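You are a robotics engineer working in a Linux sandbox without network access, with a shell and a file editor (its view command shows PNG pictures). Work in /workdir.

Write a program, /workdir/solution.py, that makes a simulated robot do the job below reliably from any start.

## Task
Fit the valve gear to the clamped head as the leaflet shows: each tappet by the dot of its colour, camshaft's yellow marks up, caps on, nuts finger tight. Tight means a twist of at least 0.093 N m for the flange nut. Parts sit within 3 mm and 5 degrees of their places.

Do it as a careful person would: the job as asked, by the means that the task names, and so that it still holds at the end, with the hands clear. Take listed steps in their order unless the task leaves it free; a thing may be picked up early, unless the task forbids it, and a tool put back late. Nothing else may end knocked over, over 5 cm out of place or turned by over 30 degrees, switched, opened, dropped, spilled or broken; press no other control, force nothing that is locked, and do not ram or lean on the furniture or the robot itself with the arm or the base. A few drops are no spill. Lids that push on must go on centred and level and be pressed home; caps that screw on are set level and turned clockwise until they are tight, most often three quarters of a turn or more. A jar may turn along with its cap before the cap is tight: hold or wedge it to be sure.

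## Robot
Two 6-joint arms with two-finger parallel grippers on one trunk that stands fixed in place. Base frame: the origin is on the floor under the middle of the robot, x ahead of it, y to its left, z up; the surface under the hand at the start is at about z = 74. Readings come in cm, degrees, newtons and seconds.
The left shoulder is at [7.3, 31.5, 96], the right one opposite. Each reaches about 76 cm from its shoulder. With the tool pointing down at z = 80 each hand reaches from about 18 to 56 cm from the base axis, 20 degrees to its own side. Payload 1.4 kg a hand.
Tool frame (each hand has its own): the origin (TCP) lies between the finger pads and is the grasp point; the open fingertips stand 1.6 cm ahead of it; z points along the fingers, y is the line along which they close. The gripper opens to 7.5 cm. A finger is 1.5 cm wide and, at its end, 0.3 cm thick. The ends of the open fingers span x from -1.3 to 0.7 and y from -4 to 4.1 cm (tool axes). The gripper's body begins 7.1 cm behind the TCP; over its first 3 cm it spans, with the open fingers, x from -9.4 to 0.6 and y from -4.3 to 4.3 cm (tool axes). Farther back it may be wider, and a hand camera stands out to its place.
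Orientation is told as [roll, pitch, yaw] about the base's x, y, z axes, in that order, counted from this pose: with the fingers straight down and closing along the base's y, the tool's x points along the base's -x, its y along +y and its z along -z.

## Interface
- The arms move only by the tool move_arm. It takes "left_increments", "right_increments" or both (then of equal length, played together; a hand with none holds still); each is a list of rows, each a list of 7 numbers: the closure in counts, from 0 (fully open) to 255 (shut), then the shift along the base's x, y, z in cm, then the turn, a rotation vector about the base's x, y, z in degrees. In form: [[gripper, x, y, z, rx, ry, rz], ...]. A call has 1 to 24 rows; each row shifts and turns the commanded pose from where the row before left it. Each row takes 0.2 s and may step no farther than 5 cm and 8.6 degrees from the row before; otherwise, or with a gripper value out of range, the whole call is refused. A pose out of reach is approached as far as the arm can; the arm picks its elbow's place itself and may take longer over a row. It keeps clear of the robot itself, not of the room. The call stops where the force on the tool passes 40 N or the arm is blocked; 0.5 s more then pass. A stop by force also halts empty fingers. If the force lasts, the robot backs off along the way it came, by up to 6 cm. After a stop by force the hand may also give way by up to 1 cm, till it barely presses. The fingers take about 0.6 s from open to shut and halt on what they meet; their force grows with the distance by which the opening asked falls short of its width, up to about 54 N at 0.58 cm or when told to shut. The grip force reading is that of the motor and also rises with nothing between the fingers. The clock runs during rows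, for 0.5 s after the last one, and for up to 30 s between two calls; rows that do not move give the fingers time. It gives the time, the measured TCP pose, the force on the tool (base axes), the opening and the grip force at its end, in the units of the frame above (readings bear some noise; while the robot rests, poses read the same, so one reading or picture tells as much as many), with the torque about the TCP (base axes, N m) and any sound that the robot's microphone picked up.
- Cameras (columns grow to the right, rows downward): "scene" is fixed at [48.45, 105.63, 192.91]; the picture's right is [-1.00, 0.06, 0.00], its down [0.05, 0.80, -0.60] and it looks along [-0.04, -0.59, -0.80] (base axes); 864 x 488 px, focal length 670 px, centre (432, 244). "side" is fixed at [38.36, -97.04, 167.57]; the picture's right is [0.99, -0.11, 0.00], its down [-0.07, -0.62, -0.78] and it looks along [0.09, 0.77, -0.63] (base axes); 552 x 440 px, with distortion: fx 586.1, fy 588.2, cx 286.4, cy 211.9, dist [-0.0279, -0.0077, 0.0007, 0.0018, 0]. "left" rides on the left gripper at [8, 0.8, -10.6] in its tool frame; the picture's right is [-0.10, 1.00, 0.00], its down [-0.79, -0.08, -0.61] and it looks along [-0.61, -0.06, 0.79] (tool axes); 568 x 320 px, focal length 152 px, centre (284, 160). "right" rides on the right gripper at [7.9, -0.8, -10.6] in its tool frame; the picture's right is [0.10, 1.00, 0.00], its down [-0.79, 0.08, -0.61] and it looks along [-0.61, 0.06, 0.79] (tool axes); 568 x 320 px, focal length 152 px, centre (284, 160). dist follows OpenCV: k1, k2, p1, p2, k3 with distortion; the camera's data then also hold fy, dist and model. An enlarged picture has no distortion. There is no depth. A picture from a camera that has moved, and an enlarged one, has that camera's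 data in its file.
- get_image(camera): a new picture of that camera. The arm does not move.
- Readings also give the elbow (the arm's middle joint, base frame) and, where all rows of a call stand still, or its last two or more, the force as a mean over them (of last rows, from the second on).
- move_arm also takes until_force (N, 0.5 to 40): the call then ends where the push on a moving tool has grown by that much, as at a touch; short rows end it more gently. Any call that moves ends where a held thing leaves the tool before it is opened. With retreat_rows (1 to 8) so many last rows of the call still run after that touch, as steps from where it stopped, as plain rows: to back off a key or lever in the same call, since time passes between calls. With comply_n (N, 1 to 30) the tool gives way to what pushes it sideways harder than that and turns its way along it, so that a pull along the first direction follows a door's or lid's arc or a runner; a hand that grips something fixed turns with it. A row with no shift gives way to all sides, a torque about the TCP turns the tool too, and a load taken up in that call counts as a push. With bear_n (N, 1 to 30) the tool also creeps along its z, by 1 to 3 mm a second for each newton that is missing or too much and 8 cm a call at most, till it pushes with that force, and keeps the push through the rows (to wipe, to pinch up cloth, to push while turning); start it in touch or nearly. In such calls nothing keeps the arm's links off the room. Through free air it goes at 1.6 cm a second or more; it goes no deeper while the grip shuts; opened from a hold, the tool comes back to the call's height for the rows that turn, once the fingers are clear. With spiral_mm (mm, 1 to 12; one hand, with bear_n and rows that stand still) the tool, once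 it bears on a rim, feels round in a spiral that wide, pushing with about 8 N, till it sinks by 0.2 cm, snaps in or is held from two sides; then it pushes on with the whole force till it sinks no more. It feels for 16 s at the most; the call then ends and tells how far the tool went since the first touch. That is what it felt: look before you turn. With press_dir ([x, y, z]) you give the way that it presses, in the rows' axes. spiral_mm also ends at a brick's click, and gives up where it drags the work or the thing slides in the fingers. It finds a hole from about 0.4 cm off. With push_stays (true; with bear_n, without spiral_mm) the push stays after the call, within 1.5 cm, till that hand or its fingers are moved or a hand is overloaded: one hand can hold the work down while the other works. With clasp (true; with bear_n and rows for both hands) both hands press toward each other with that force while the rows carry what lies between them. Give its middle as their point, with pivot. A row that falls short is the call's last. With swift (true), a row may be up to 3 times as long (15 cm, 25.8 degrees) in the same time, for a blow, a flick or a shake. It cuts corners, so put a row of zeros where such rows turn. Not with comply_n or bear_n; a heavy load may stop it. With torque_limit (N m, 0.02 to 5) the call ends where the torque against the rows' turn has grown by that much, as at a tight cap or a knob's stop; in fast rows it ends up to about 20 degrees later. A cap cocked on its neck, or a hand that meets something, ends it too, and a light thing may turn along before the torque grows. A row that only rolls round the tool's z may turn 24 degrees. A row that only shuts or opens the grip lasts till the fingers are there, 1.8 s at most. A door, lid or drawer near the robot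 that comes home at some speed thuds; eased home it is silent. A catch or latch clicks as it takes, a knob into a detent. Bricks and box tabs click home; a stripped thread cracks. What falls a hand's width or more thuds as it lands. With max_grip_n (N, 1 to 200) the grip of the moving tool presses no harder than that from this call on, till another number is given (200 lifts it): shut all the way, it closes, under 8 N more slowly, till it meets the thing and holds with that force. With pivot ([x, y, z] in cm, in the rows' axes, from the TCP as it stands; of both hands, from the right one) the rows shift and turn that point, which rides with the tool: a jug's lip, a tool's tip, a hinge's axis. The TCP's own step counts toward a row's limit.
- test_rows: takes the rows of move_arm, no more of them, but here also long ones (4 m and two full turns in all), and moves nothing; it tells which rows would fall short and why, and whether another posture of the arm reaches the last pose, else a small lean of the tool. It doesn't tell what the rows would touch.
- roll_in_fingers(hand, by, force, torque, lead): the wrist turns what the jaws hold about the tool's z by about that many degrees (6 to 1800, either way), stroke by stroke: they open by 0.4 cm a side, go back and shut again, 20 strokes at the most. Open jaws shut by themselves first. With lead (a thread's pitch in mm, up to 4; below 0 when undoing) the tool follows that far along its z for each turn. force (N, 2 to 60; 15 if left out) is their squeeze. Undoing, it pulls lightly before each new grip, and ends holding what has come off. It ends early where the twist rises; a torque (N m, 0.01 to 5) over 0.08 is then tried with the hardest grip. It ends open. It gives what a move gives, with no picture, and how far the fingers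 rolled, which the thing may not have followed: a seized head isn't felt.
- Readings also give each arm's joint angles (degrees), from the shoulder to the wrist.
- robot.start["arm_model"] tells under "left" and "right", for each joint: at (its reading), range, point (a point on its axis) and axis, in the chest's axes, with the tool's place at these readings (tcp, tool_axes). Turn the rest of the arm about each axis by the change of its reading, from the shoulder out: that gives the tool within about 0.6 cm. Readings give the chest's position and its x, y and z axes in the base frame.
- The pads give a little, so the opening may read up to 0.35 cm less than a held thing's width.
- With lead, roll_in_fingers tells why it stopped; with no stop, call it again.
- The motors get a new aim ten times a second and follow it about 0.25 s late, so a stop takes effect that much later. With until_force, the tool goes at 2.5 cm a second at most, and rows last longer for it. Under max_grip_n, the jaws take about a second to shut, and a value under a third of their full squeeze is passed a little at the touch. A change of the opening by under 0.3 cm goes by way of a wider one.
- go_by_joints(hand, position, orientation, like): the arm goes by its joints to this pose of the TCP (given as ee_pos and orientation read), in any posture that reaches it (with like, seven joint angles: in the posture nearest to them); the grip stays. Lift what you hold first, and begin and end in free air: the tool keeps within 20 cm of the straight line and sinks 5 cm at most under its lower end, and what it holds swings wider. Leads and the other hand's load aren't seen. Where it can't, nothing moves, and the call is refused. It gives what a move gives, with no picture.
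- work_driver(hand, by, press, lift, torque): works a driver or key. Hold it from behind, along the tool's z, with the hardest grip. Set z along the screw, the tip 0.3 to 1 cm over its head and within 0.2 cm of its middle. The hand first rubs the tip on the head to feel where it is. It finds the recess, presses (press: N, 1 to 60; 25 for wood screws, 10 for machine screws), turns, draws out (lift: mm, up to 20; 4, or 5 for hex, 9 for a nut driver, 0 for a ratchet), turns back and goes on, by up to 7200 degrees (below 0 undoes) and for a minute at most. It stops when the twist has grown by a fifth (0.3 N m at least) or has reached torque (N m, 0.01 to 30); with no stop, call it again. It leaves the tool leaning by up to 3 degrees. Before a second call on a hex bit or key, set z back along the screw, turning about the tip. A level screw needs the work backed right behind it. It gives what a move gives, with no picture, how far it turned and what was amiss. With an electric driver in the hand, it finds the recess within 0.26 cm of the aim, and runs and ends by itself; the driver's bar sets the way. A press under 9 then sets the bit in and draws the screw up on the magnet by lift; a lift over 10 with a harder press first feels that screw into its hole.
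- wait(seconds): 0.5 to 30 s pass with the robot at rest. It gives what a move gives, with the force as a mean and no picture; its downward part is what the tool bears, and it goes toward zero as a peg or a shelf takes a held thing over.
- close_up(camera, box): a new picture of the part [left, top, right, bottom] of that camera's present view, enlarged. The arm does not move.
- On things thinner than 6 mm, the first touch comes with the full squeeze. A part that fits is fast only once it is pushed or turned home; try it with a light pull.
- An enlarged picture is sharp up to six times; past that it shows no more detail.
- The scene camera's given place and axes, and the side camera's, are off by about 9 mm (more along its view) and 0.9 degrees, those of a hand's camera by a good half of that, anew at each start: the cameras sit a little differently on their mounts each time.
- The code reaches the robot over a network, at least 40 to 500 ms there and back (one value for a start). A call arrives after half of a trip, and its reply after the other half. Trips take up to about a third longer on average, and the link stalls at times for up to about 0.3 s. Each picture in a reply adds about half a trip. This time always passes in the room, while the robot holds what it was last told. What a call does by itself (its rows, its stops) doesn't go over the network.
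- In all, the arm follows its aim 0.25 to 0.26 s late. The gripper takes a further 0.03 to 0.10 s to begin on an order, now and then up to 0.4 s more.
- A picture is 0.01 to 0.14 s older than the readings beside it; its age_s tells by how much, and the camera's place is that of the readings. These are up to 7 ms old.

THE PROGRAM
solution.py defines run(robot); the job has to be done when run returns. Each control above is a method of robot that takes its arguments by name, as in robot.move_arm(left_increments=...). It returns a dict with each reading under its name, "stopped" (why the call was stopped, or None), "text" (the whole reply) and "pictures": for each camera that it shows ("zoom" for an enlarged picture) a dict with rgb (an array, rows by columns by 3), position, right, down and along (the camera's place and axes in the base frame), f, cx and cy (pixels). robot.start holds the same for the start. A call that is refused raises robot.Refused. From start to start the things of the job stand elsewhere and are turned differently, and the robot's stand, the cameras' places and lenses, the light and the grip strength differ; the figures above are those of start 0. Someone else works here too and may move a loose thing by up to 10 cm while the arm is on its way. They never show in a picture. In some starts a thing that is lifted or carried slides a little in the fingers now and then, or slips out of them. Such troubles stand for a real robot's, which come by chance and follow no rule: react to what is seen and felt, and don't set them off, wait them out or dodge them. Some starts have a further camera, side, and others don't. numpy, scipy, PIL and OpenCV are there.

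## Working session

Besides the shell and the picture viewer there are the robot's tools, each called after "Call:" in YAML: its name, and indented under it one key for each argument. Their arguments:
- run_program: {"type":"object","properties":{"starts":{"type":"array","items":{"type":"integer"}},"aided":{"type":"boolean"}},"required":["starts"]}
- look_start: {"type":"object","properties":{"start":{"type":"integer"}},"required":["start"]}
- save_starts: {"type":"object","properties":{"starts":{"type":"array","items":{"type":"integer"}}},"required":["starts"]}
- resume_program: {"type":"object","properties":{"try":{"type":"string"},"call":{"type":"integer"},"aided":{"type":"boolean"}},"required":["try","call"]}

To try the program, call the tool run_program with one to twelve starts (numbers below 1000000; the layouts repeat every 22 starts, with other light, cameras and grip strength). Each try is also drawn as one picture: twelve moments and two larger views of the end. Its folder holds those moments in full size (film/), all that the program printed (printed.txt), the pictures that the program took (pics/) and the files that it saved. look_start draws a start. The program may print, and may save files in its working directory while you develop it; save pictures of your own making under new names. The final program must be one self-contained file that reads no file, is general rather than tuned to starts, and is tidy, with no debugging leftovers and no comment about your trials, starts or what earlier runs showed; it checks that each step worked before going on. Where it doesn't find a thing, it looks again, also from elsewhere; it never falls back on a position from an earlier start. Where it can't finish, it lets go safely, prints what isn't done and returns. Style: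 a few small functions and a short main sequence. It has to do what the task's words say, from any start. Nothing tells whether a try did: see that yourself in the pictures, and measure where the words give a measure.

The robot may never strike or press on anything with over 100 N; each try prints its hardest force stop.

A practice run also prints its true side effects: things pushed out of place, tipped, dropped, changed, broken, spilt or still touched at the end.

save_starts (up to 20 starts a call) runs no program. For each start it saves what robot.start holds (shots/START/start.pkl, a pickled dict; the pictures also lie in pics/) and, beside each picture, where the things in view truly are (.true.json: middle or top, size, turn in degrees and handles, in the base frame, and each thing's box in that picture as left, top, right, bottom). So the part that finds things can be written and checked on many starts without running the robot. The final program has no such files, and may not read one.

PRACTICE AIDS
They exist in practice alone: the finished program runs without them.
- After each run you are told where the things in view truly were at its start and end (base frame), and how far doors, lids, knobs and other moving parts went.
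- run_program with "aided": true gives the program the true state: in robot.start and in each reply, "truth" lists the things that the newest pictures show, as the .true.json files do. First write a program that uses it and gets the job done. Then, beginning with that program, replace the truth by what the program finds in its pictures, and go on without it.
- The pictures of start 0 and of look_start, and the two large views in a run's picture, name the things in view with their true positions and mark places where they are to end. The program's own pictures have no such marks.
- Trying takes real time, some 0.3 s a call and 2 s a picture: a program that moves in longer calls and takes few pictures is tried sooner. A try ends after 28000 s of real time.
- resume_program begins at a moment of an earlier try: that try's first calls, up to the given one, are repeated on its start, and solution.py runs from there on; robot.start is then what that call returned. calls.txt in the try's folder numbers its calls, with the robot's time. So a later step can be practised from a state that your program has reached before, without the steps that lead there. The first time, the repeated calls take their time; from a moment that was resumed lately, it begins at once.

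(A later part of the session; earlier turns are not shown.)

```bash
cd /workdir && cat src/d_arm.py src/f_plan.py
```

```text
# ---------------------------------------------------------------- an arm with its hand and camera

FULL_OPENING = 7.5
BITE = np.array([-0.1, 0, 1.0])
ERROR_SLACK = np.array([[3, 3, 1, 1, 1, 1], [1, 1, 1, 4, 3, 3], [0.02, 0.02, 0.02, 0.06, 0.12, 0.02],
                        [0.1, 0.1, 0.1, 0.3, 0.3, 0.3]])  # of stand, joint zeros, sag per cm of lever, and hand
FRICTION_LAG = np.array([0.15, 0.28, 0.15, 0.17, 0.2, 0.2])
SIGHT_SLACK = np.array([0.06, 0.06, 0.06, 0.15, 0.15, 0.15])


class Mishap(Exception):
    """A step that didn't work."""


def close_up(robot, camera, lens, points, widest=1.0):
    """An enlarged picture round these points. The lens is a whole view of that camera, put in its present place."""
    pixels = np.clip(lens.project(points), 0, lens.size)
    size = lens.size * np.clip((np.ptp(pixels, axis=0) / lens.size).max(), 1 / 6, widest)
    corner = np.clip((pixels.min(0) + pixels.max(0) - size) / 2, 0, lens.size - size)
    return View(robot.close_up(camera=camera, box=[*corner.tolist(), *(corner + size).tolist()])["pictures"]["zoom"])


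def paced(corners, pace):
    """Joint angles, one a row, that lead through these at up to pace cm a row, more slowly near both ends."""
    fine = np.vstack([*np.linspace(corners[:-1], corners[1:], 8, endpoint=False, axis=1), corners[-1]])
    tools = links(fine)[-1]
    shifts, turns = gap(tools[:-1], tools[1:])
    from_end = np.minimum(shifts.cumsum(), shifts.sum() - shifts.cumsum())
    clock = np.r_[0, np.maximum(shifts / np.minimum(pace, 1 + 0.5 * from_end), turns / 7).cumsum()]
    ticks = np.linspace(0, clock[-1], int(clock[-1]) + 3)
    return np.stack([np.interp(ticks, clock, joint) for joint in fine.T], 1)


class Arm:
    """Moves one hand in the world frame. Each look at the deck teaches it how its readings differ from the truth.

    held is the frame of its part in the tool frame, and width how wide that is between the fingers. Another arm that
    holds the same part belongs to its team and moves along.
    """

    def __init__(self, robot, side):
        self.robot, self.side, self.stand = robot, side, pose(SHOULDERS[side])
        self.part, self.held, self.width, self.team, self.parked = None, None, 0.0, [self], False
        self.errors, self.trim, self.sights = np.zeros((4, 6)), np.zeros(6), []
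        self.note(robot.start)
        self.closure, self.load, self.aim, self.lead = 0, 0.0, self.joints, np.zeros(6)
        self.lens = View(robot.start["pictures"][side])
        self.mount = self.told_mount = inv(pose(SHOULDERS[side]) @ links(self.joints)[-1]) @ self.lens.frame

    def note(self, reply):
        rotation = Rotation.from_euler("xyz", reply[self.side + "_orientation"], degrees=True).as_matrix()
        self.joints = joints_for(pose(np.array(reply[self.side + "_ee_pos"]) - SHOULDERS[self.side], rotation) @ DOWN)
        self.opening, self.force = reply[self.side + "_opening"], np.array(reply[self.side + "_force"])

    # ---- where the tool truly is

    def modelled(self, joints, errors):
        stand, zeros, sag, hand = errors.reshape(4, 6)
        return self.stand @ frame_of(stand) @ links(joints + zeros + sag * torques(joints, HAND_MIDDLE, Z))[-1] @ frame_of(hand)

    def tools_at(self, joints):
        """The tool's true frames at these readings: the model, trimmed near the place of the latest look."""
        latest = self.sights[-1][0] if self.sights else self.joints
        nearness = np.exp(-(((joints - latest) / (15, 20, 30, 40, 40, 120)) ** 2).sum(-1, keepdims=True))
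        return self.modelled(joints, self.errors) @ frame_of(nearness * self.trim)

    def joints_at(self, tools):
        """The readings at which the tool truly has these frames."""
        to_shoulder = inv(self.stand @ frame_of(self.errors[0]))
        joints = ideal = joints_for(to_shoulder @ tools)
        for _ in range(2):
            joints = joints + ideal - joints_for(to_shoulder @ self.tools_at(joints))
        return joints

    @property
    def tool(self):
        return self.tools_at(self.joints)

    def learn(self, view):
        """Fits the model anew to all views that the deck has placed."""
        self.sights.append((self.joints, view.frame))
        joints, cameras = map(np.array, zip(*self.sights))
        from_seen = self.mount @ inv(cameras)

        def misses(errors):
            off = step_of(from_seen @ self.modelled(joints, errors)) / SIGHT_SLACK
            return np.r_[off.ravel(), errors / ERROR_SLACK.ravel()]

        self.errors = least_squares(misses, self.errors.ravel(), x_scale=ERROR_SLACK.ravel(), max_nfev=3).x.reshape(4, 6)
        self.trim = step_of(inv(self.modelled(self.joints, self.errors)) @ view.frame @ inv(self.mount))

    # ---- looking

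    def aim_lens(self):
        self.lens.frame = self.tool @ self.mount
        self.lens.screens = [(hand_shape(round(arm.opening, 1)), arm.tool) for arm in self.team]

    def look(self, points, screens=(), widest=1.0):
        """A close-up of these points."""
        self.aim_lens()
        view = close_up(self.robot, self.side, self.lens, points, widest)
        self.joints = joints_for(pose(-SHOULDERS[self.side]) @ view.frame @ inv(self.told_mount))
        self.aim_lens()
        view.frame, view.screens = self.lens.frame, self.lens.screens + list(screens)
        return view

    def sight_deck(self, screens=(), doubt=0.4):
        """Corrects the model by a look at the deck. Returns that view, or None if too little of the deck shows."""
        self.aim_lens()
        self.lens.screens += screens
        marks = np.vstack([DOTS, BOLT_HOLES])
        marks = marks[self.lens.shows(marks + 0.15 * Z) & (angle_between(self.lens.eye - marks, Z) < 68)]
        if len(marks) < 5:
            return None
        nearest = marks[np.argsort(norm(marks - self.tool[:3, 3], axis=1))[:20 if doubt > 1 else 12]]
        view = self.look(np.vstack([nearest + (1 + doubt) * way for way in (X, -X, Y, -Y)]), screens, 0.7)
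        if not place_view(view, doubt):
            return None
        self.learn(view)
        return view

    def find_fingers(self):
        """Corrects the camera's mount by the fingers' outlines. Tells how well they matched."""
        sights = []
        for opening in (FULL_OPENING, 4.6, 2.2):
            self.set_opening(opening)
            view = self.look(carry(self.tool, block((-1, 1), (-5.6, 5.6), (-1, 2.5))))
            view.frame, view.screens = self.mount, []
            sights.append((view, finger_outline(self.opening)))
        steps = combinations(*[spread(1.35, 0.15)] * 3, [0], [0], [0])
        tool, match = fit_shape(sights, np.eye(4), [0.7] * 3 + [0.3] * 3, steps=steps, cell=0.15)
        self.mount = inv(tool) @ self.mount
        return match

    # ---- moving

    def play(self, aims, **how):
        """Sends the team's motors through these joint angles, by arm and row. Tells whether they ran to the end."""
        tools = links(np.concatenate([[[arm.aim] for arm in self.team], aims], 1))[-1]
        steps = np.concatenate([np.diff(tools[..., :3, 3], axis=1), turn_of(tools[:, 1:] @ inv(tools[:, :-1]))], -1)
        pieces = int((norm(steps.reshape(-1, 2, 3), axis=-1) / (4.8, 8.3)).max()) + 1
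        steps = steps.repeat(pieces, 1) / pieces
        for first in range(0, steps.shape[1], 24):
            reply = self.robot.move_arm(**how, **{arm.side + "_increments": [[arm.closure, *step] for step in own.tolist()]
                                                  for arm, own in zip(self.team, steps[:, first:first + 24])})
            for arm, own in zip(self.team, aims):
                arm.note(reply)
                arm.aim = arm.joints + arm.bend(arm.joints, -arm.force) if reply["stopped"] or "bear_n" in how else own[-1]
            if reply["stopped"]:
                return False
        return True

    @staticmethod
    def bend(joints, force):
        """How far the aim must lie beyond the joints for the hand to push with this force."""
        return torques(joints, BITE, force) / STIFFNESS

    def aims_along(self, path, push):
        """The aims that take the joints along the path against their friction, with the load and this push."""
        leads = [self.lead]
        for step in np.diff(path, axis=0):
            leads.append(np.clip(leads[-1] + 3 * step, -FRICTION_LAG, FRICTION_LAG))
        self.lead, aims = leads[-1], path + leads + self.bend(path, self.load * Z + push)
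        return aims + np.maximum(1 - np.arange(len(aims)) / min(len(aims) - 1, 4), 0)[:, None] * (self.aim - aims[0])

    def follow(self, route, pace, push=None, rest=2):
        """Goes through a list of joint readings and rests for so many rows. Tells whether it got there.

        A move in touch with something has a push, if only a zero one. After a free one, what it missed is learnt.
        """
        paths = [paced(np.vstack([self.joints, unstretched(np.array(route))]), pace)]
        for mate in self.team[1:]:
            path = mate.joints_at(self.tools_at(paths[0]) @ self.held @ inv(mate.held))
            paths.append(path + np.linspace(mate.joints - path[0], 0, len(path)))
        aims = np.array([arm.aims_along(path, 0 * Z if push is None else push) for arm, path in zip(self.team, paths)])
        done = self.play(np.pad(aims[:, 1:], ((0, 0), (0, rest), (0, 0)), "edge"))
        if done and push is None:
            for arm, path in zip(self.team, paths):
                arm.aim = arm.aim + 0.7 * (arm.joints - path[-1])
        return done

    def move(self, *tools, pace=1.0, **how):
        return self.follow(self.joints_at(np.array(tools)), pace, **how)

    def glide(self, tool, within, lift=raised):
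        """Comes down to the frame in shrinking steps, each of which takes out what the last one missed."""
        up = (lift(tool, 1) - tool)[:3, 3]
        for attempt in range(4):
            if attempt:
                self.move(lift(tool, 0.5))
            for _ in range(7):
                height = (self.tool - tool)[:3, 3] @ up
                wanted = max(0.55 * height - 0.12, 0)
                if height < 0.08:
                    break
                if not self.move(lift(tool, wanted)) or (self.tool - tool)[:3, 3] @ up > wanted + 0.9:
                    raise Mishap("something was in the hand's way")
            if norm(np.cross((self.tool - tool)[:3, 3], up)) < within * (1 + attempt / 3) and height > -0.12:
                break

    def feel_round(self):
        """Bears down lightly and feels round in a spiral till what the hand holds sinks in."""
        self.play([[self.aim] * 4], bear_n=5, spiral_mm=5, press_dir=[0, 0, -1])

    def set_opening(self, opening):
        for arm in self.team:
            arm.closure = int(round(255 * np.clip(1 - opening / FULL_OPENING, 0, 1)))
        return self.play([[arm.aim] for arm in self.team])


# ---------------------------------------------------------------- room for the hand

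ROOM_ENOUGH, BARRED = 2.5, 1000
LAST_RESORT = 0.3  # how much room a hold may lack where there is no other
WRIST_MOTOR = combinations((-10, -7.5, -5), spread(4, 2), WRIST + np.array([-4, 4]))
ARCHES = [np.zeros(6)] + [size * np.array([0, -1, elbow, wrist, 0, 0])
                          for size in (8, 16, 28) for elbow, wrist in ((0, 0), (0.9, 0.1), (0.4, 0.6))]


@lru_cache
def hand_points(opening):
    """Points spread over the fingers, the palm, the wrist and the camera, in the tool frame."""
    points = [combinations(np.linspace(-9.6, 0.8, 6), np.linspace(-4.7, 4.7, 5), (-5.9, -10)),
              carry(pose((8, 0, -10.6), turn(-38 * Y)), combinations((-1.5, -0.5, 0.5), spread(2.6, 1.3), (0, -1.5, -3))),
              combinations((2.5, 5), (-1, 1), [-12]),
              lathed((4.5, -14), (4.5, -19), (4.5, -24), centre=(-CRANK, 0), sides=8)]
    for z in np.r_[TIP:-2.2:-0.45, -2.4:-4.7:-0.275]:
        back, thickness = (np.interp(-z, -FINGER_PROFILE[:, 0], FINGER_PROFILE[:, i]) for i in (1, 2))
        ys = opening / 2 + np.linspace(0, thickness, int(thickness / 0.65) + 2)
        rim = np.vstack([block([back], ys, [z]), block(np.linspace(back, FINGER_FRONT, 4)[1:], ys[[0, -1]], [z])])
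        points += [rim, rim * (1, -1, 1)]
    return np.vstack(points)


def with_wrist(tools, joints, points):
    """These points of the tool frames in the world, and those of the motor that stands out from the wrist."""
    frames = links(joints)
    return np.concatenate([carry(tools, points), carry(tools @ inv(frames[-1]) @ frames[3], WRIST_MOTOR)], -2)


def room_around(points, obstacles):
    """How far each set of points is from the nearest obstacle. Nothing is reached from below."""
    flat = points.reshape(-1, 3)
    room = np.minimum(4 * flat[:, 2], ROOM_ENOUGH)
    for shape, frame in obstacles:
        boxes = [carry(frame, corners) for corners, _ in shape.pieces]
        about = np.flatnonzero(within_reach_of(np.vstack(boxes), flat))
        for corners, (_, planes) in zip(boxes, shape.pieces):
            near, planes = about[within_reach_of(corners, flat[about])], planes @ inv(frame)
            planes = planes[planes[:, 2] > -0.1]
            beside = np.maximum(corners.min(0) - flat[near], flat[near] - corners.max(0))[:, :2].max(1)
            room[near] = np.minimum(room[near], np.maximum((flat[near] @ planes[:, :3].T + planes[:, 3]).max(1), beside))
    return room.reshape(points.shape[:-1]).min(-1)


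def within_reach_of(corners, points):
    low, high = corners.min(0) - ROOM_ENOUGH, corners.max(0) + ROOM_ENOUGH
    x, y, z = points.T
    return (x > low[0]) & (x < high[0]) & (y > low[1]) & (y < high[1]) & (z < high[2])


def joint_margin(joints):
    return np.minimum(joints - JOINT_RANGE[0], JOINT_RANGE[1] - joints).min(-1)


def hidden(eyes, points, obstacles):
    """Which points the head or the robot's trunk hides from these eyes."""
    return np.any([shape.hides(frame, eyes, points, 0) for shape, frame in obstacles if shape in (HEAD, TRUNK)], axis=0)


def strain(arm, tools, opening, rise, obstacles, watched, lift=raised):
    """How awkward each tool frame is for the arm to come down to from rise above it; BARRED or more where it can't.

    It counts against a frame if the watched point is hidden from the hand's camera.
    """
    flat = tools.reshape(-1, 4, 4)
    costs, lean = np.full(len(flat), np.inf), angle_between(flat[:, :3, 2], -Z)
    near = np.flatnonzero((lean < 75) & (joint_margin(joints_for(inv(arm.stand @ frame_of(arm.errors[0])) @ flat)) > -10))
    for some in np.array_split(near, len(near) // 200 + 1) if len(near) else ():
        way = np.stack([flat[some], lift(flat[some], rise / 2), lift(flat[some], rise)])
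        joints = arm.joints_at(way)
        margin, checked = joint_margin(joints).min(0), 1 if lift is raised else 3
        room = room_around(with_wrist(way[:checked], joints[:checked], hand_points(opening)), obstacles).min(0)
        eyes = (flat[some] @ arm.mount)[:, :3, 3]
        blind = hidden(eyes, np.broadcast_to(watched, tools.shape[:-2] + (3,)).reshape(-1, 3)[some], obstacles)
        cost = np.exp(-margin / 12) * 1.5 + 0.25 / np.maximum(room, 0.1) + (lean[some] / 45) ** 2 + (lean[some] / 50) ** 6 + 3 * blind
        lack = np.maximum(0.1 - room, 0) + np.maximum(-margin, 0) / 10
        costs[some] = np.where(lack > LAST_RESORT, BARRED * (1 + lack), cost + 12 * (lack > 0) + 30 * lack)
    return costs.reshape(tools.shape[:-2])


def vantages(arm, target, swing, height):
    """Tool frames, the most upright first, from which the hand's camera sees the target in front of the fingers."""
    x, y, _ = target - arm.stand[:3, 3]
    tools = turned((np.degrees(np.arctan2(y, x)) + swing) * Z) @ holds_at(0, (5, 10, 0, 15, 20, 25, 30, -10, 35, 40, -20))
    tools[:, :3, 3] = 0
    eyes, rays = (tools @ arm.mount)[:, :3, 3], tools[:, :3, :3] @ unit(Z - 0.25 * X)
    tools[:, :3, 3] = target - eyes - rays * (target[2] - height - eyes[:, 2:]) / rays[:, 2:]
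    return tools[joint_margin(arm.joints_at(tools)) > 4]


def level_route(arm, goal):
    """Joint readings that lead straight up, level across and straight down to the goal."""
    start, top = arm.tool, max(arm.tool[2, 3], goal[2, 3])
    corners = np.array([start, raised(start, top - start[2, 3]), raised(goal, top - goal[2, 3]), goal])
    legs = [a @ frame_of(np.linspace(0, step_of(inv(a) @ b), 7)[1:]) for a, b in zip(corners, corners[1:])]
    return arm.joints_at(np.vstack(legs))


def route_to(arm, goal, points, obstacles):
    """Joint readings that lead up, across and down to the goal and keep these points of the tool clear. Or None."""
    ends = np.array([arm.tool, goal])
    end_rooms = room_around(with_wrist(ends, arm.joints_at(ends), points), obstacles)

    def clear(joints, wanted):
        """Whether the way through these readings has the wanted room. Near its ends it needs less."""
        if joint_margin(joints[1:]).min() < min(joint_margin(joints[0]), 0) - 2:
            return False
        tools = arm.tools_at(joints)
        away = norm(tools[:, None, :3, 3] - ends[:, :3, 3], axis=-1)
        need = (end_rooms - 0.4 * np.abs(end_rooms) - 0.02 + 0.12 * np.maximum(away - 8, 0)).min(1)
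        return (room_around(with_wrist(tools, joints, points), obstacles) > np.minimum(need, wanted)).all()

    def legs_from(tool, wanted):
        inward = unit((arm.stand[:3, 3] - tool[:3, 3]) * (1, 1, 0))
        yield arm.joints_at(tool[None])
        for height in (3, 6, 10, 16):
            rises = np.linspace(0, height, height // 2 + 2)[:, None]
            for back, nod in ((0, 0), (0, 2), (0.4, 0), (0.4, 2), (1, 0), (-0.5, 1)):
                nods = turn(nod * np.maximum(rises - 2, 0) * np.cross(Z, inward))
                leg = arm.joints_at(pose(tool[:3, 3] + rises * (Z + back * inward), nods @ tool[:3, :3]))
                if clear(leg, wanted):
                    yield leg
                    break

    for wanted in (ROOM_ENOUGH - 0.3, 1.0):
        ways = product(legs_from(ends[0], wanted), legs_from(goal, wanted), ARCHES)
        for up, down, arch in sorted(ways, key=lambda way: len(way[0]) + len(way[1]) + norm(way[2]) / 3):
            shares = np.linspace(0, 1, 4 * int((np.abs(up[-1] - down[-1]) + 2 * np.abs(arch)).max() / 8 + 1) + 1)[:, None]
            across = up[-1] + shares * (down[-1] - up[-1]) + np.sin(np.pi * shares) * arch
            if clear(across[::4], wanted) and clear(across, wanted):
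                return np.vstack([up[1:], across[4::4], down[-2::-1] if len(down) > 1 else down[:0]])
    return None
```

```bash
cd /workdir && cat src/e_find.py src/c_shapes.py
```

```text
# ---------------------------------------------------------------- kinds of parts

PLAY = 1.4  # how much wider than a part the fingers open to come round it


def pinches(tilts, aside, depth):
    """Tool frames, tilted about the way the fingers close, whose x is aside at the origin and whose tips go past it by depth."""
    return turned(-np.outer(tilts, Y)) @ DOWN @ pose(np.outer(depth - TIP, Z) - np.outer(aside, X))


def holds_at(low, tilts=np.arange(-20, 51, 5.0)):
    """Tool frames that bite on the z axis with the fingertips at the height low."""
    frames = pinches(tilts, BITE[0], TIP - BITE[2])
    return raised(frames, low - carry(frames, FINGERTIP)[..., 2].min(1))


def yaws(angles):
    return turned(np.outer(angles, Z))


def shaft_holds(rolls, tilts):
    """Holds across the camshaft's middle journal, from either end, with the fingers midway between the lobes."""
    holds = pose(np.outer(0.04 * (tilts - 25), X)) @ holds_at(-0.65, tilts)
    return np.vstack([turned(roll * Y) @ turned(end * Z) @ holds for roll in rolls for end in (-90, 90)])


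def lobe_holds(ys):
    """Holds across the lobes at these places, leaning along their noses, which point away from the robot and down."""
    return np.vstack([pose(y * Y, turn(-lean * Y) @ turn(end * Z)) @ holds_at(-0.8, np.arange(0, 41, 5.0))
                      for y in ys for lean in (25, 30, 35) for end in (-90, 90)])


def stood(frames, shape):
    """These frames shifted so that the shape rests on the bench with its middle over the origin."""
    points = carry(frames, shape.points)
    return pose(-points.min(-2) - np.ptp(points, axis=-2) / 2 * (1, 1, 0)) @ frames


class Kind:
    """What the job needs to know about one kind of part.

    It looks the same after each of its turns. It can be fitted in its firm holds; the others only serve to bring it
    to a better place. mouth is its height over its seat where it begins to go in, let_go where it may be let go,
    and ease how far the fingers open then. Its lies are the ways it can rest: upright, a quarter turn about y away
    from that, and a further quarter turn away.
    """

    def __init__(self, name, count, shape, width, height, period, firm, mouth, let_go, ease=0.7, falls=(), others=(), weight=0.0):
        self.name, self.count, self.shape, self.weight, self.height = name, count, shape, weight, height
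        self.width, self.span, self.ease = width, width + PLAY, ease
        self.period, self.turns = period, yaws(np.arange(0, 360, period))
        self.holds, self.firm = np.vstack([*firm, *others]), sum(map(len, firm))
        self.mouth, self.let_go = mouth, let_go
        self.lies = np.array([np.eye(4)] + [stood(turned(fall), shape) for fall in falls])

    def stance(self, frame):
        """The number of the lie that is nearest to this frame, and the level frame from which the part lies so."""
        stances = frame @ self.turns[:, None] @ inv(self.lies)
        way, lie = np.unravel_index(stances[..., 2, 2].argmax(), stances.shape[:2])
        return lie, levelled(stances[way, lie])

    def ways(self, lie):
        """The turns after which a part with this lie still has it."""
        return self.turns[(self.lies[lie] @ self.turns @ inv(self.lies[lie]))[:, 2, 2] > 0.999]

    def nearest(self, frame, other):
        """Of the frames in which the part looks as in this one, the nearest to the other."""
        return frame @ self.turns[gap(frame @ self.turns, other)[1].argmin()]

    def settled(self, frame):
        """The frame in which a small part comes to rest that is let go at this one, in touch with the ground."""
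        lie, stance = self.stance(frame)
        return raised(stance, carry(frame, self.shape.points)[:, 2].min() - stance[2, 3]) @ self.lies[lie]


TAPPET_HOLDS = [holds_at(1.4), pose(-0.3 * X) @ holds_at(1.4, np.arange(30, 46, 5.0))]
BLACK, SILVER = (Kind(colour + " tappet", 4, TAPPET, 3.1, 2.6, 10, TAPPET_HOLDS, mouth=1.7, let_go=0.6, falls=(90 * Y, 180 * Y))
                 for colour in ("black", "silver"))
CAPS = Kind("cap", 3, CAP, 1.8, 2.0, 180, [pose(x * X) @ holds_at(0.8) for x in spread(2.6, 1.3)], mouth=2.95, let_go=1.4,
            falls=(90 * Y, 180 * Y, 90 * X))
NUTS = Kind("nut", 6, NUT, 1.3, 1.34, 60, [holds_at(0.55)], mouth=0.95, let_go=0, ease=PLAY, falls=(98 * Y, 180 * Y))
SHAFT = Kind("camshaft", 1, CAMSHAFT, 2.4, 1.19, 360, [shaft_holds([0], np.arange(10, 31, 5))], mouth=2.4, let_go=0.8, ease=0.4,
             others=[shaft_holds(range(15, 360, 15), np.array([15, 25]))], weight=12.8)
KINDS = (BLACK, SILVER, SHAFT, CAPS, NUTS)
LOBE_WIDTH, LOBE_HOLDS = 3.25, {"left": lobe_holds([11.9]), "right": lobe_holds([-6.7, -16])}


# ---------------------------------------------------------------- finding things

GOOD_MATCH, FAVOUR = 0.45, 1.15  # the least share of edges borne out, and the weight of the likelier lie
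TAPPET_ENDS = [(0 * Z, -Z, True), (2.6 * Z, Z, False)]  # a spot, the way it faces, and whether it is yellow
MARKS = [(mark.mean(0), Z, True) for mark in YELLOW_MARKS]


def find_head(views):
    """The head's place in the base frame, by the two green strips on its deck, or None."""
    xs, ys = np.arange(20, 80, 0.5), np.arange(-60, 60, 0.5)
    across, along = np.meshgrid(spread(4, 0.5), spread(21, 0.5), indexing="ij")
    strips = ((np.abs(across) < 0.9) & (np.abs(along) > 1.2) & (np.abs(along) < 18)).astype(np.float32)
    found = []
    for view in views:
        green = (greenness(view.plan(xs, ys, BENCH_IN_BASE + DECK)) > 0.18).astype(np.float32)
        at, score = peak(cv2.filter2D(green, -1, (strips - strips.mean()) / strips.sum()))
        if score > 0.15:
            found.append((xs[0] + 0.5 * at[0] - DOTS[0, 0], ys[0] + 0.5 * at[1], BENCH_IN_BASE))
    return np.median(found, axis=0) if found else None


def find_leaflet(views):
    """The frame of the leaflet, which stands behind the head."""
    guess = pose(18 * X)
    steps = combinations(spread(10, 1), spread(16, 1), [0], [0], [0], spread(24, 3))
    sights = [(view, LEAFLET) for view in views]
    frame = guess @ frame_of(search_shape(sights, guess, steps, 1.0, guess))
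    return fit_shape(sights, frame, [2, 2, 0, 0, 0, 4], cell=1.0)[0]


def dot_shades(view):
    """How bright each dot is against the green strip beside it; not a number where the view doesn't show both."""
    beside = DOTS + np.outer(np.tile((1.3, -1.3), 4), Y)
    dots, strips = view.colours(view.project(np.array([DOTS, beside])))
    return np.where(view.shows(DOTS + 0.15 * Z) & (greenness(strips) > 0.15), dots[:, 1] / strips[:, 1], np.nan)


def outline(view, things, swell=0.0):
    """Which pixels show any of these shapes with their frames, grown by swell."""
    mask = np.zeros(view.rgb.shape[:2], np.uint8)
    for shape, frame in things:
        for corners, _ in shape.pieces:
            corners = carry(frame, corners)
            hull = cv2.convexHull(np.clip(view.project(corners), -9999, 9999).astype(np.int32))
            cv2.fillConvexPoly(mask, hull, 1)
            cv2.polylines(mask, [hull], True, 1, int(min(2 * swell / view.pixel_at(corners), 60)) + 1)
    return mask > 0


def brass_agrees(view, shape, frame, spots):
    """For each of the shape's spots that faces the view, whether it is as yellow or as plain as it should be."""
    points, facings, yellow = map(np.array, zip(*spots))
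    points, facings = carry(frame, points + 0.1 * facings), facings @ frame[:3, :3].T
    shown = view.shows(points) & ~shape.hides(frame, view.eye, points, 0) & (angle_between(view.eye - points, facings) < 65)
    brass = cv2.dilate(view.bench_and_brass[1].astype(np.uint8), np.ones((5, 5)))
    return ((view.colours(view.project(points)[None], brass)[0] > 0) == yellow)[shown]


def tappet_kind(view, frame):
    """A tappet's top may glare and its side mirrors the bench, so its darkest and brightest spots are taken together."""
    bench, brass = view.bench_and_brass
    own = view.rgb[outline(view, [(TAPPET, frame)]) & ~outline(view, view.screens, 0.2) & ~brass, 1]
    if not len(own):
        return SILVER
    shade = np.sqrt(np.percentile(own, (10, 90)).prod()) / np.median(view.rgb[bench, 1])
    return BLACK if shade < 0.58 else SILVER


def fit_loose(view, kind, guess, reach, swivel):
    """Fits a small part that rests within reach of the guess. Returns the weight of the evidence, its frame and its match."""
    swivel *= len(kind.ways(kind.stance(guess)[0])) < 12
    cell, pivot = max(reach / 7, 0.12), pose(carry(guess, kind.height / 2 * Z))
    steps = combinations(*[spread(reach, cell)] * 2, [0], [0], [0], spread(swivel, 6))
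    frame, match = fit_shape([(view, kind.shape)], guess, [0.5, 0.5, 0.1, 0, 0, swivel / 3], pivot, steps, cell)
    evidence = max(match - 0.3, 0) * edges_seen(view, kind.shape, frame)[2].sum()
    if kind.shape is TAPPET and not brass_agrees(view, TAPPET, frame, TAPPET_ENDS).all():
        evidence /= 2
    return evidence, frame, match


def fit_lies(view, kind, pixel, ground=0.0):
    """Fits of a small part whose middle shows at about this pixel, for every way that it can rest."""
    for lie, lying in enumerate(kind.lies):
        place = np.r_[view.at_height(pixel, ground + carry(lying, 0.6 * kind.height * Z)[2])[:2], ground]
        for yaw, roll in product(range(0, 360 // len(kind.ways(lie)), 45), (0, 30)[:1 + (kind is NUTS)]):
            yield fit_loose(view, kind, pose(place, turn(yaw * Z)) @ lying @ turned(roll * Z), 0.5 * kind.height, 24)


def blobs_in(view):
    """Small things on the bench that aren't among the view's screens: the kinds each may be, its pixel, and all such pixels."""
    (bench, brass), covered = view.bench_and_brass, outline(view, view.screens, 0.3)
    for kinds, blobs, largest in (([NUTS], brass, 2.3), ([SILVER, CAPS], ~bench, 7)):
        blobs = cv2.morphologyEx((blobs & ~covered).astype(np.uint8), cv2.MORPH_OPEN, np.ones((3, 3)))
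        _, _, boxes, middles = cv2.connectedComponentsWithStats(blobs)
        for area, middle, place in zip(boxes[1:, 4], middles[1:], view.at_height(middles[1:], 1.0)):
            clear = angle_between(view.eye - place, Z) < 62 and (np.abs(place[:2]) < (34, 66)).all()
            if clear and 0.3 < area * (view.pixel_at(place) / kinds[0].height) ** 2 < largest:
                yield kinds, middle, blobs


def identify(view, kinds, pixel, blobs):
    """The kind and frame of the part that shows as the blob at this pixel, or None."""
    fits = [(evidence * (1 if kind.stance(frame)[0] else FAVOUR), kind, frame) for kind in kinds
            for evidence, frame, match in fit_lies(view, kind, pixel) if match > GOOD_MATCH]
    if not fits:
        return None
    _, kind, frame = max(fits, key=lambda fit: fit[0])
    points = carry(frame, kind.shape.points)
    inside, near, around = (outline(view, [(kind.shape, frame)], swell) for swell in (0, 0.25, 0.8))
    around &= ~near & ~outline(view, view.screens, 0.3)
    in_sight = view.holds(view.project(points), 0).mean() > 0.9 and view.shows(points).mean() > 0.5
    if in_sight and blobs[inside].mean() > 0.25 and view.bench_and_brass[0][around].sum() > 0.7 * around.sum():
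        return tappet_kind(view, frame) if kind is SILVER else kind, kind.settled(frame)
    return None


def spot_parts(look, area, known):
    """The kinds and frames of the small parts in this area that aren't known yet. look(points, screens) takes a picture."""
    wide = look(area, known)
    for kinds, pixel, _ in blobs_in(wide):
        place = wide.at_height(pixel, 1.0)
        if wide.shows(place[None])[0]:
            close = look(place + block((-4, 4), (-4, 4), [0]), wide.screens)
            blobs = [blob for blob in blobs_in(close) if blob[0] == kinds and norm(close.at_height(blob[1], 1.0) - place) < 1.5]
            found = identify(close, *blobs[0]) if blobs else None
            if found:
                wide.screens.append((found[0].shape, found[1]))
                yield found


def row_of_lobes(view, axes):
    """Of these frames, shifted along their y, the one at which the picture is dark like the row of lobes."""
    ys = spread(32, 0.25)
    lobes = (np.abs(spread(17.5, 0.25)[:, None] - BORES).min(1) < 0.65).astype(np.float32)
    shades = np.where(outline(view, view.screens), np.log(120), view.shades[0][..., 0])
    rows = sum(view.colours(view.project(carry(axes, block([x], ys, [0.5]))), shades) for x in (-0.5, 0.5))
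    scores = cv2.filter2D(rows, -1, (lobes.mean() - lobes)[None]) * (np.abs(ys) < 15)
    best, along = np.unravel_index(scores.argmax(), scores.shape)
    return axes[best] @ pose(ys[along] * Y)


def find_camshaft(view):
    """The camshaft's frame, on its rest or in front of the head, or None."""
    steps = combinations(spread(0.9, 0.3), spread(0.9, 0.3), [0], [0], [0], spread(2, 1))
    on_bench = frame_of(combinations(spread(10, 0.5) - 19, [0], [2], [0], [0], spread(30, 1.5)))
    for axis in (pose(REST_MIDDLE + ON_REST * Z), row_of_lobes(view, on_bench)):
        if view.shows(carry(axis, block([0], (-22, -20, 20, 22), [1]))).all():
            fits = [fit_shape([(view, CAMSHAFT)], axis @ turned(end * Z) @ turned(roll * Y), [1, 1, 0.3, 1, 15, 2], axis, steps, 0.3)
                    for end in (0, 180) for roll in range(0, 360, 45)]
            scores = [match + (np.where(brass_agrees(view, CAMSHAFT, frame, MARKS), 0.04, -0.1).sum() if match > 0.55 else 0) for frame, match in fits]
            if max(scores) > 0.72:
                return fits[np.argmax(scores)][0]
    return None


# ---------------------------------------------------------------- shapes

class Shape:
    """Convex pieces, and lines drawn on them as (points, the way they face). Points are spread along all edges,
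    but not within a hollow of the given radius round the y axis."""

    def __init__(self, pieces, lines=(), spacing=0.2, hollow=0.0):
        hulls = [ConvexHull(piece) for piece in pieces]
        self.pieces = [(hull.points[hull.vertices], np.unique(hull.equations.round(4), axis=0)) for hull in hulls]
        edges = [(a, b, facing, facing) for line, facing in lines for a, b in zip(line, line[1:])]
        for hull in hulls:
            for i, k in np.argwhere(hull.neighbors > np.arange(hull.nsimplex)[:, None]):
                faces = hull.equations[[i, hull.neighbors[i, k]], :3]
                if faces[0] @ faces[1] < 0.9999:
                    edges.append((*hull.points[np.delete(hull.simplices[i], k)], *faces))
        edges = np.array(edges, float)
        counts = np.maximum(np.round(norm(edges[:, 1] - edges[:, 0], axis=1) / spacing), 1).astype(int)
        edges = np.repeat(edges, counts, axis=0)
        steps = (edges[:, 1] - edges[:, 0]) / np.repeat(counts, counts)[:, None]
        points = edges[:, 0] + steps * np.concatenate([np.arange(n) + 0.5 for n in counts])[:, None]
        solid = norm(points[:, ::2], axis=1) >= hollow
        self.steps, self.points, self.faces = steps[solid], points[solid], edges[solid, 2:]
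        bends = angle_between(self.faces[:, 0], self.faces[:, 1])
        self.drawn, self.sharp = bends < 0.1, (bends > 25) | (bends < 0.1)

    def box(self, frame, margin):
        """The corners of a box round the shape at this frame."""
        return carry(frame, block(*np.c_[self.points.min(0) - margin, self.points.max(0) + margin]))

    def hides(self, frame, eye, points, swell):
        """Which points lie behind this shape, grown by swell, as seen from the eye."""
        eye, points = carry(inv(frame), eye), carry(inv(frame), points)
        hidden = np.zeros(len(points), bool)
        for _, planes in self.pieces:
            slopes = (points - eye) @ planes[:, :3].T + 1e-9
            crossings = (swell - eye @ planes[:, :3].T - planes[:, 3]) / slopes
            enters = np.where(slopes < 0, crossings, 0).max(1)
            hidden |= enters < np.where(slopes > 0, crossings, 1).min(1, initial=1)
        return hidden


def block(xs, ys, zs):
    return combinations(xs, ys, zs)


def ring(radius, centre=(0, 0, 0), sides=40):
    """A level polygon round a circle, with its first corner repeated at the end."""
    angles = np.linspace(0, 2 * np.pi, sides + 1)
    return np.c_[np.cos(angles), np.sin(angles), 0 * angles] * radius / np.cos(np.pi / sides) + centre


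def lathed(*profile, centre=(0, 0), sides=40):
    """An upright round piece from pairs of radius and height."""
    return np.vstack([ring(radius, (*centre, z), sides)[1:] for radius, z in profile])


def along_y(piece):
    return piece @ turn(-90 * X).T


FINGER_PROFILE = np.array([(1.6, -0.75, 0.29), (-1.1, -3.4, 0.76), (-2.4, -4.8, 1.3), (-3.5, -6.8, 1.76),
                           (-4.6, -9.4, 2.8), (-7.0, -9.4, 2.8)])  # z, back edge, thickness
TIP, FINGER_FRONT = 1.6, 0.6
FINGERTIP = block((FINGER_PROFILE[0, 1], FINGER_FRONT), [0], [TIP])
PALM = block((-9.4, 0.6), (-4.5, 4.5), (-6, -10))


@lru_cache
def hand_shape(opening):
    rungs = [block((back, FINGER_FRONT), (opening / 2, opening / 2 + thickness), [z])
             for z, back, thickness in FINGER_PROFILE]
    pieces = [np.vstack(rungs[a:b]) * (1, side, 1) for a, b in ((0, 2), (1, 4), (3, 6)) for side in (-1, 1)]
    return Shape(pieces + [PALM], spacing=9)


def finger_outline(opening):
    """The edges of the fingers that the hand's camera sees against the background."""
    lines = [[(FINGER_FRONT, thickness, z) for z, _, thickness in FINGER_PROFILE[[0, 1, 3]]]]
    lines += [[(FINGER_FRONT, 0.03, TIP), (FINGER_FRONT, 0.17, TIP)]]
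    lines += [[(-1.1, 0.01, 1.24), (-3.4, 0.1, -1.64)]] * (opening > 3.5)
    return Shape([], [((line + Y * opening / 2) * (1, side, 1), X - Z) for line in lines for side in (-1, 1)])


TAPPET = Shape([lathed((1.5, 0), (1.55, 0.05), (1.55, 0.87)), lathed((1.5, 0.87), (1.5, 1.15)),
                lathed((1.55, 1.15), (1.55, 2.55), (1.5, 2.6))], [(ring(1.35), -Z)])
ARCH = [(ring(1.2, sides=24)[:13] @ turn(90 * X).T + 0.9 * side * Y, side * Y) for side in (-1, 1)]
ARCH += 3 * [(block([x], (-0.9, 0.9), [0]), -Z) for x in (-1.2, 1.2)]  # thrice, as these tell best which side is up
CAP = Shape([block((-3.8, 3.8), (-0.9, 0.9), (0, 2))],
            ARCH + [(ring(0.45, (x, 0, z), 16), (z - 1) * Z) for x in (-STUD_X, STUD_X) for z in (0, 2)], hollow=1.19)
NUT = Shape([lathed((0.85, 0), (0.85, 0.18), sides=24), lathed((0.65, 0.2), (0.65, 1.34), sides=6)],
            [(ring(0.425, 1.34 * Z, 16), Z), (ring(0.425, sides=16), -Z)], spacing=0.15)

LOBES = [along_y(np.vstack([lathed((1.58, y - 0.65), (1.58, y + 0.65), sides=24),
                            lathed((0.95, y - 0.65), (0.95, y + 0.65), centre=(0, -1.33), sides=16)])) @ turn(nose * Y).T
         for y, nose in zip(BORES, (135, -135, -45, -135, 135, 45, -45, 45))]
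YELLOW_MARKS = [block((-0.45, 0.45), (-23.2, -21.45), [1.1]), block((-0.4, 0.4), (20.9, 21.85), [2.1])]
CAMSHAFT = Shape(LOBES + [along_y(lathed(*profile, sides=24)) for profile in (
    ((1.19, -21.3), (1.19, 20.45)), ((1.69, 18.03), (1.69, 18.28), (1.4, 18.5)), ((1.6, 20.45), (2.08, 20.9), (2.08, 21.85)))]
    + [block((-0.55, 0.55), (-23.35, -21.3), (-1.1, 1.1))], [(mark[[0, 1, 3, 2, 0]], Z) for mark in YELLOW_MARKS], spacing=0.4)
REST_MIDDLE, REST_PLATE, ON_REST = -17 * X, 0.5, 3.95
REST = Shape([block((-2.9, 2.9), (-12, 12), (0, REST_PLATE))]
             + [block((-2.4, 2.4), np.array([8.6, 10]) * end, (0, 4.6)) for end in (-1, 1)]
             + [block((-2.5, 2.5), np.array([10, 11.7]) * end, (0, 1.1)) for end in (-1, 1)], spacing=9)
SHEET = block((0, 0.4), (-20.7, 20.7), (0, 30)) @ turn(30 * Y).T + 0.4 * Z
LEAFLET = Shape([SHEET], spacing=1)
LEAFLET_STAND = Shape([SHEET, block((0, 19.7), (-20.7, 20.7), (0, 0.4)),
                       np.vstack([block((0, 19), (-14.5, 14.5), [0]), block([13], (-14.5, 14.5), [22])])], spacing=99)
TRUNK = Shape([block((-8, 17), (-44, 44), (80, 87))] + [lathed((5.5, 87), (5.5, 101), centre=shoulder[:2], sides=8)
                                                        for shoulder in SHOULDERS.values()], spacing=99)

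POSTS = [block(xs, (-0.9, 0.9), (DECK - BEARING, 0)) for xs in ((-3.8, -1.2), (1.2, 3.8))]
SADDLE = block((-1.2, 1.2), (-0.9, 0.9), (DECK - BEARING, -1.2))
STUDS, STUD_ENDS = ([lathed((0.4, low), (0.4, STUD_TOP - BEARING - 0.1), (0.3, STUD_TOP - BEARING), centre=(x, 0), sides=12)
                     for x in (-STUD_X, STUD_X)] for low in (0, 2))
PEDESTAL, CAPPED = Shape(POSTS + STUDS), Shape([CAP.pieces[0][0]] + STUD_ENDS)
HEAD = Shape([block((-7.3, 7.3), (-21, 21), (0, DECK)), block((-7.9, 7.9), (-19, 19), (0, DECK - 1)),
              block((-2.3, 2.3), (-23, -21), (4, DECK + 4.1))]
             + [block((x - 1.2, x + 1.2), (-23.6, 23.6), (0, 1.6)) for x in (-4.8, 4.8)]
             + [block((x - 0.45, x + 0.45), (-20, 20), (DECK, DECK + 0.5)) for x in (-6.6, 6.6)]
             + [piece + (0, y, BEARING) for y in PEDESTALS for piece in POSTS + [SADDLE] + STUDS], spacing=9)


# ---------------------------------------------------------------- fitting a shape to a picture

def edges_seen(view, shape, frame):
    """The shape's edges as the view shows them: points, the ways across them, and their lengths in the picture."""
    rays = unit(shape.points - carry(inv(frame), view.eye))
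    front = (rays[:, None] * shape.faces).sum(-1) < -0.25 * shape.drawn[:, None]
    seen = np.flatnonzero(np.where(shape.sharp, front.any(1), front[:, 0] != front[:, 1]))
    points = carry(frame, shape.points[seen])
    shown = view.shows(points) & ~shape.hides(frame, view.eye, points, -0.02)
    across = np.cross(rays[seen], shape.steps[seen])[shown] @ frame[:3, :3].T
    return points[shown], unit(across), norm(across, axis=1)


def strength(change):
    """How much a change of colour looks like an edge, from 0 to 1."""
    squared = (change ** 2).sum(-1)
    return squared / (squared + 0.12 ** 2)


def search_shape(sights, frame, steps, cell, pivot):
    """The step about the pivot that lays the shape best on the pictures' edges. A sight is a view and a shape."""
    scores = np.zeros(len(steps))
    for view, shape in sights:
        points, across, lengths = (part[::2] for part in edges_seen(view, shape, frame))
        if len(points):
            image = view.softened(0.5 * cell, points)
            moves = pivot @ frame_of(steps) @ inv(pivot)
            inner, outer = (view.colours(view.project(carry(moves, points + way * cell * across)), image)
                            for way in (-0.7, 0.7))
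            scores = scores + np.sqrt(norm(inner - outer, axis=-1)) @ lengths
    return steps[np.argmax(scores)]


def edges_near(view, shape, frame, offsets):
    """For each edge point that the view shows, how strong an edge lies at each of these offsets across it."""
    points, across, lengths = edges_seen(view, shape, frame)
    if not len(points):
        return points, across, lengths, np.zeros((0, len(offsets)))
    image = view.softened(offsets[1] - offsets[0], points)
    width = max(offsets[1] - offsets[0], view.pixel_at(points)) * 1.5
    inner, outer = (view.colours(view.project(points[:, None] + across[:, None] * (offsets + way)[:, None]), image)
                    for way in (-width, width))
    found = strength(inner - outer)
    crests = (found > np.roll(found, 1, 1)) & (found >= np.roll(found, -1, 1))
    crests[:, [0, -1]] = False
    return points, across, lengths, found * crests


def fit_shape(sights, guess, slack, pivot=None, steps=None, cell=0.12):
    """Fits a shape to pictures. slack tells how far it may shift and turn in the pivot's axes; steps are tried first.

    Returns its frame and the share of its edges that the pictures bear out.
    """
    pivot = guess if pivot is None else pivot
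    step = np.zeros(6) if steps is None else search_shape(sights, guess, steps, cell, pivot)
    stiffness = 1 / np.maximum(slack, 1e-4) ** 2
    finest = max(0.02, 0.7 * min(view.pixel_at(guess[:3, 3]) for view, _ in sights))
    for blur in np.geomspace(max(cell, finest), finest, 4):
        anchor, offsets = pivot @ frame_of(step), np.linspace(-3.5, 3.5, 41) * blur
        points, across, lengths, found = map(np.concatenate, zip(
            *(edges_near(view, shape, anchor @ inv(pivot) @ guess, offsets) for view, shape in sights)))
        if len(points) < 8:
            return guess, 0.0
        across = across @ anchor[:3, :3]
        effects = np.c_[across, np.radians(np.cross(carry(inv(anchor), points), across))]
        change = np.zeros(6)
        for _ in range(8):
            votes = found * np.exp(-0.5 * ((offsets - (effects @ change)[:, None]) / blur) ** 2)
            votes *= (lengths / (votes.sum(1) + 0.15) / blur ** 2)[:, None]
            change = np.linalg.solve(effects.T * votes.sum(1) @ effects + np.diag(stiffness),
                                     effects.T @ votes @ offsets - stiffness * step)
        step = step_of(frame_of(step) @ frame_of(change))
    borne_out = (found * (np.abs(offsets - (effects @ change)[:, None]) < 2 * blur)).max(1)
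    return pivot @ frame_of(step) @ inv(pivot) @ guess, borne_out @ lengths / lengths.sum()
```

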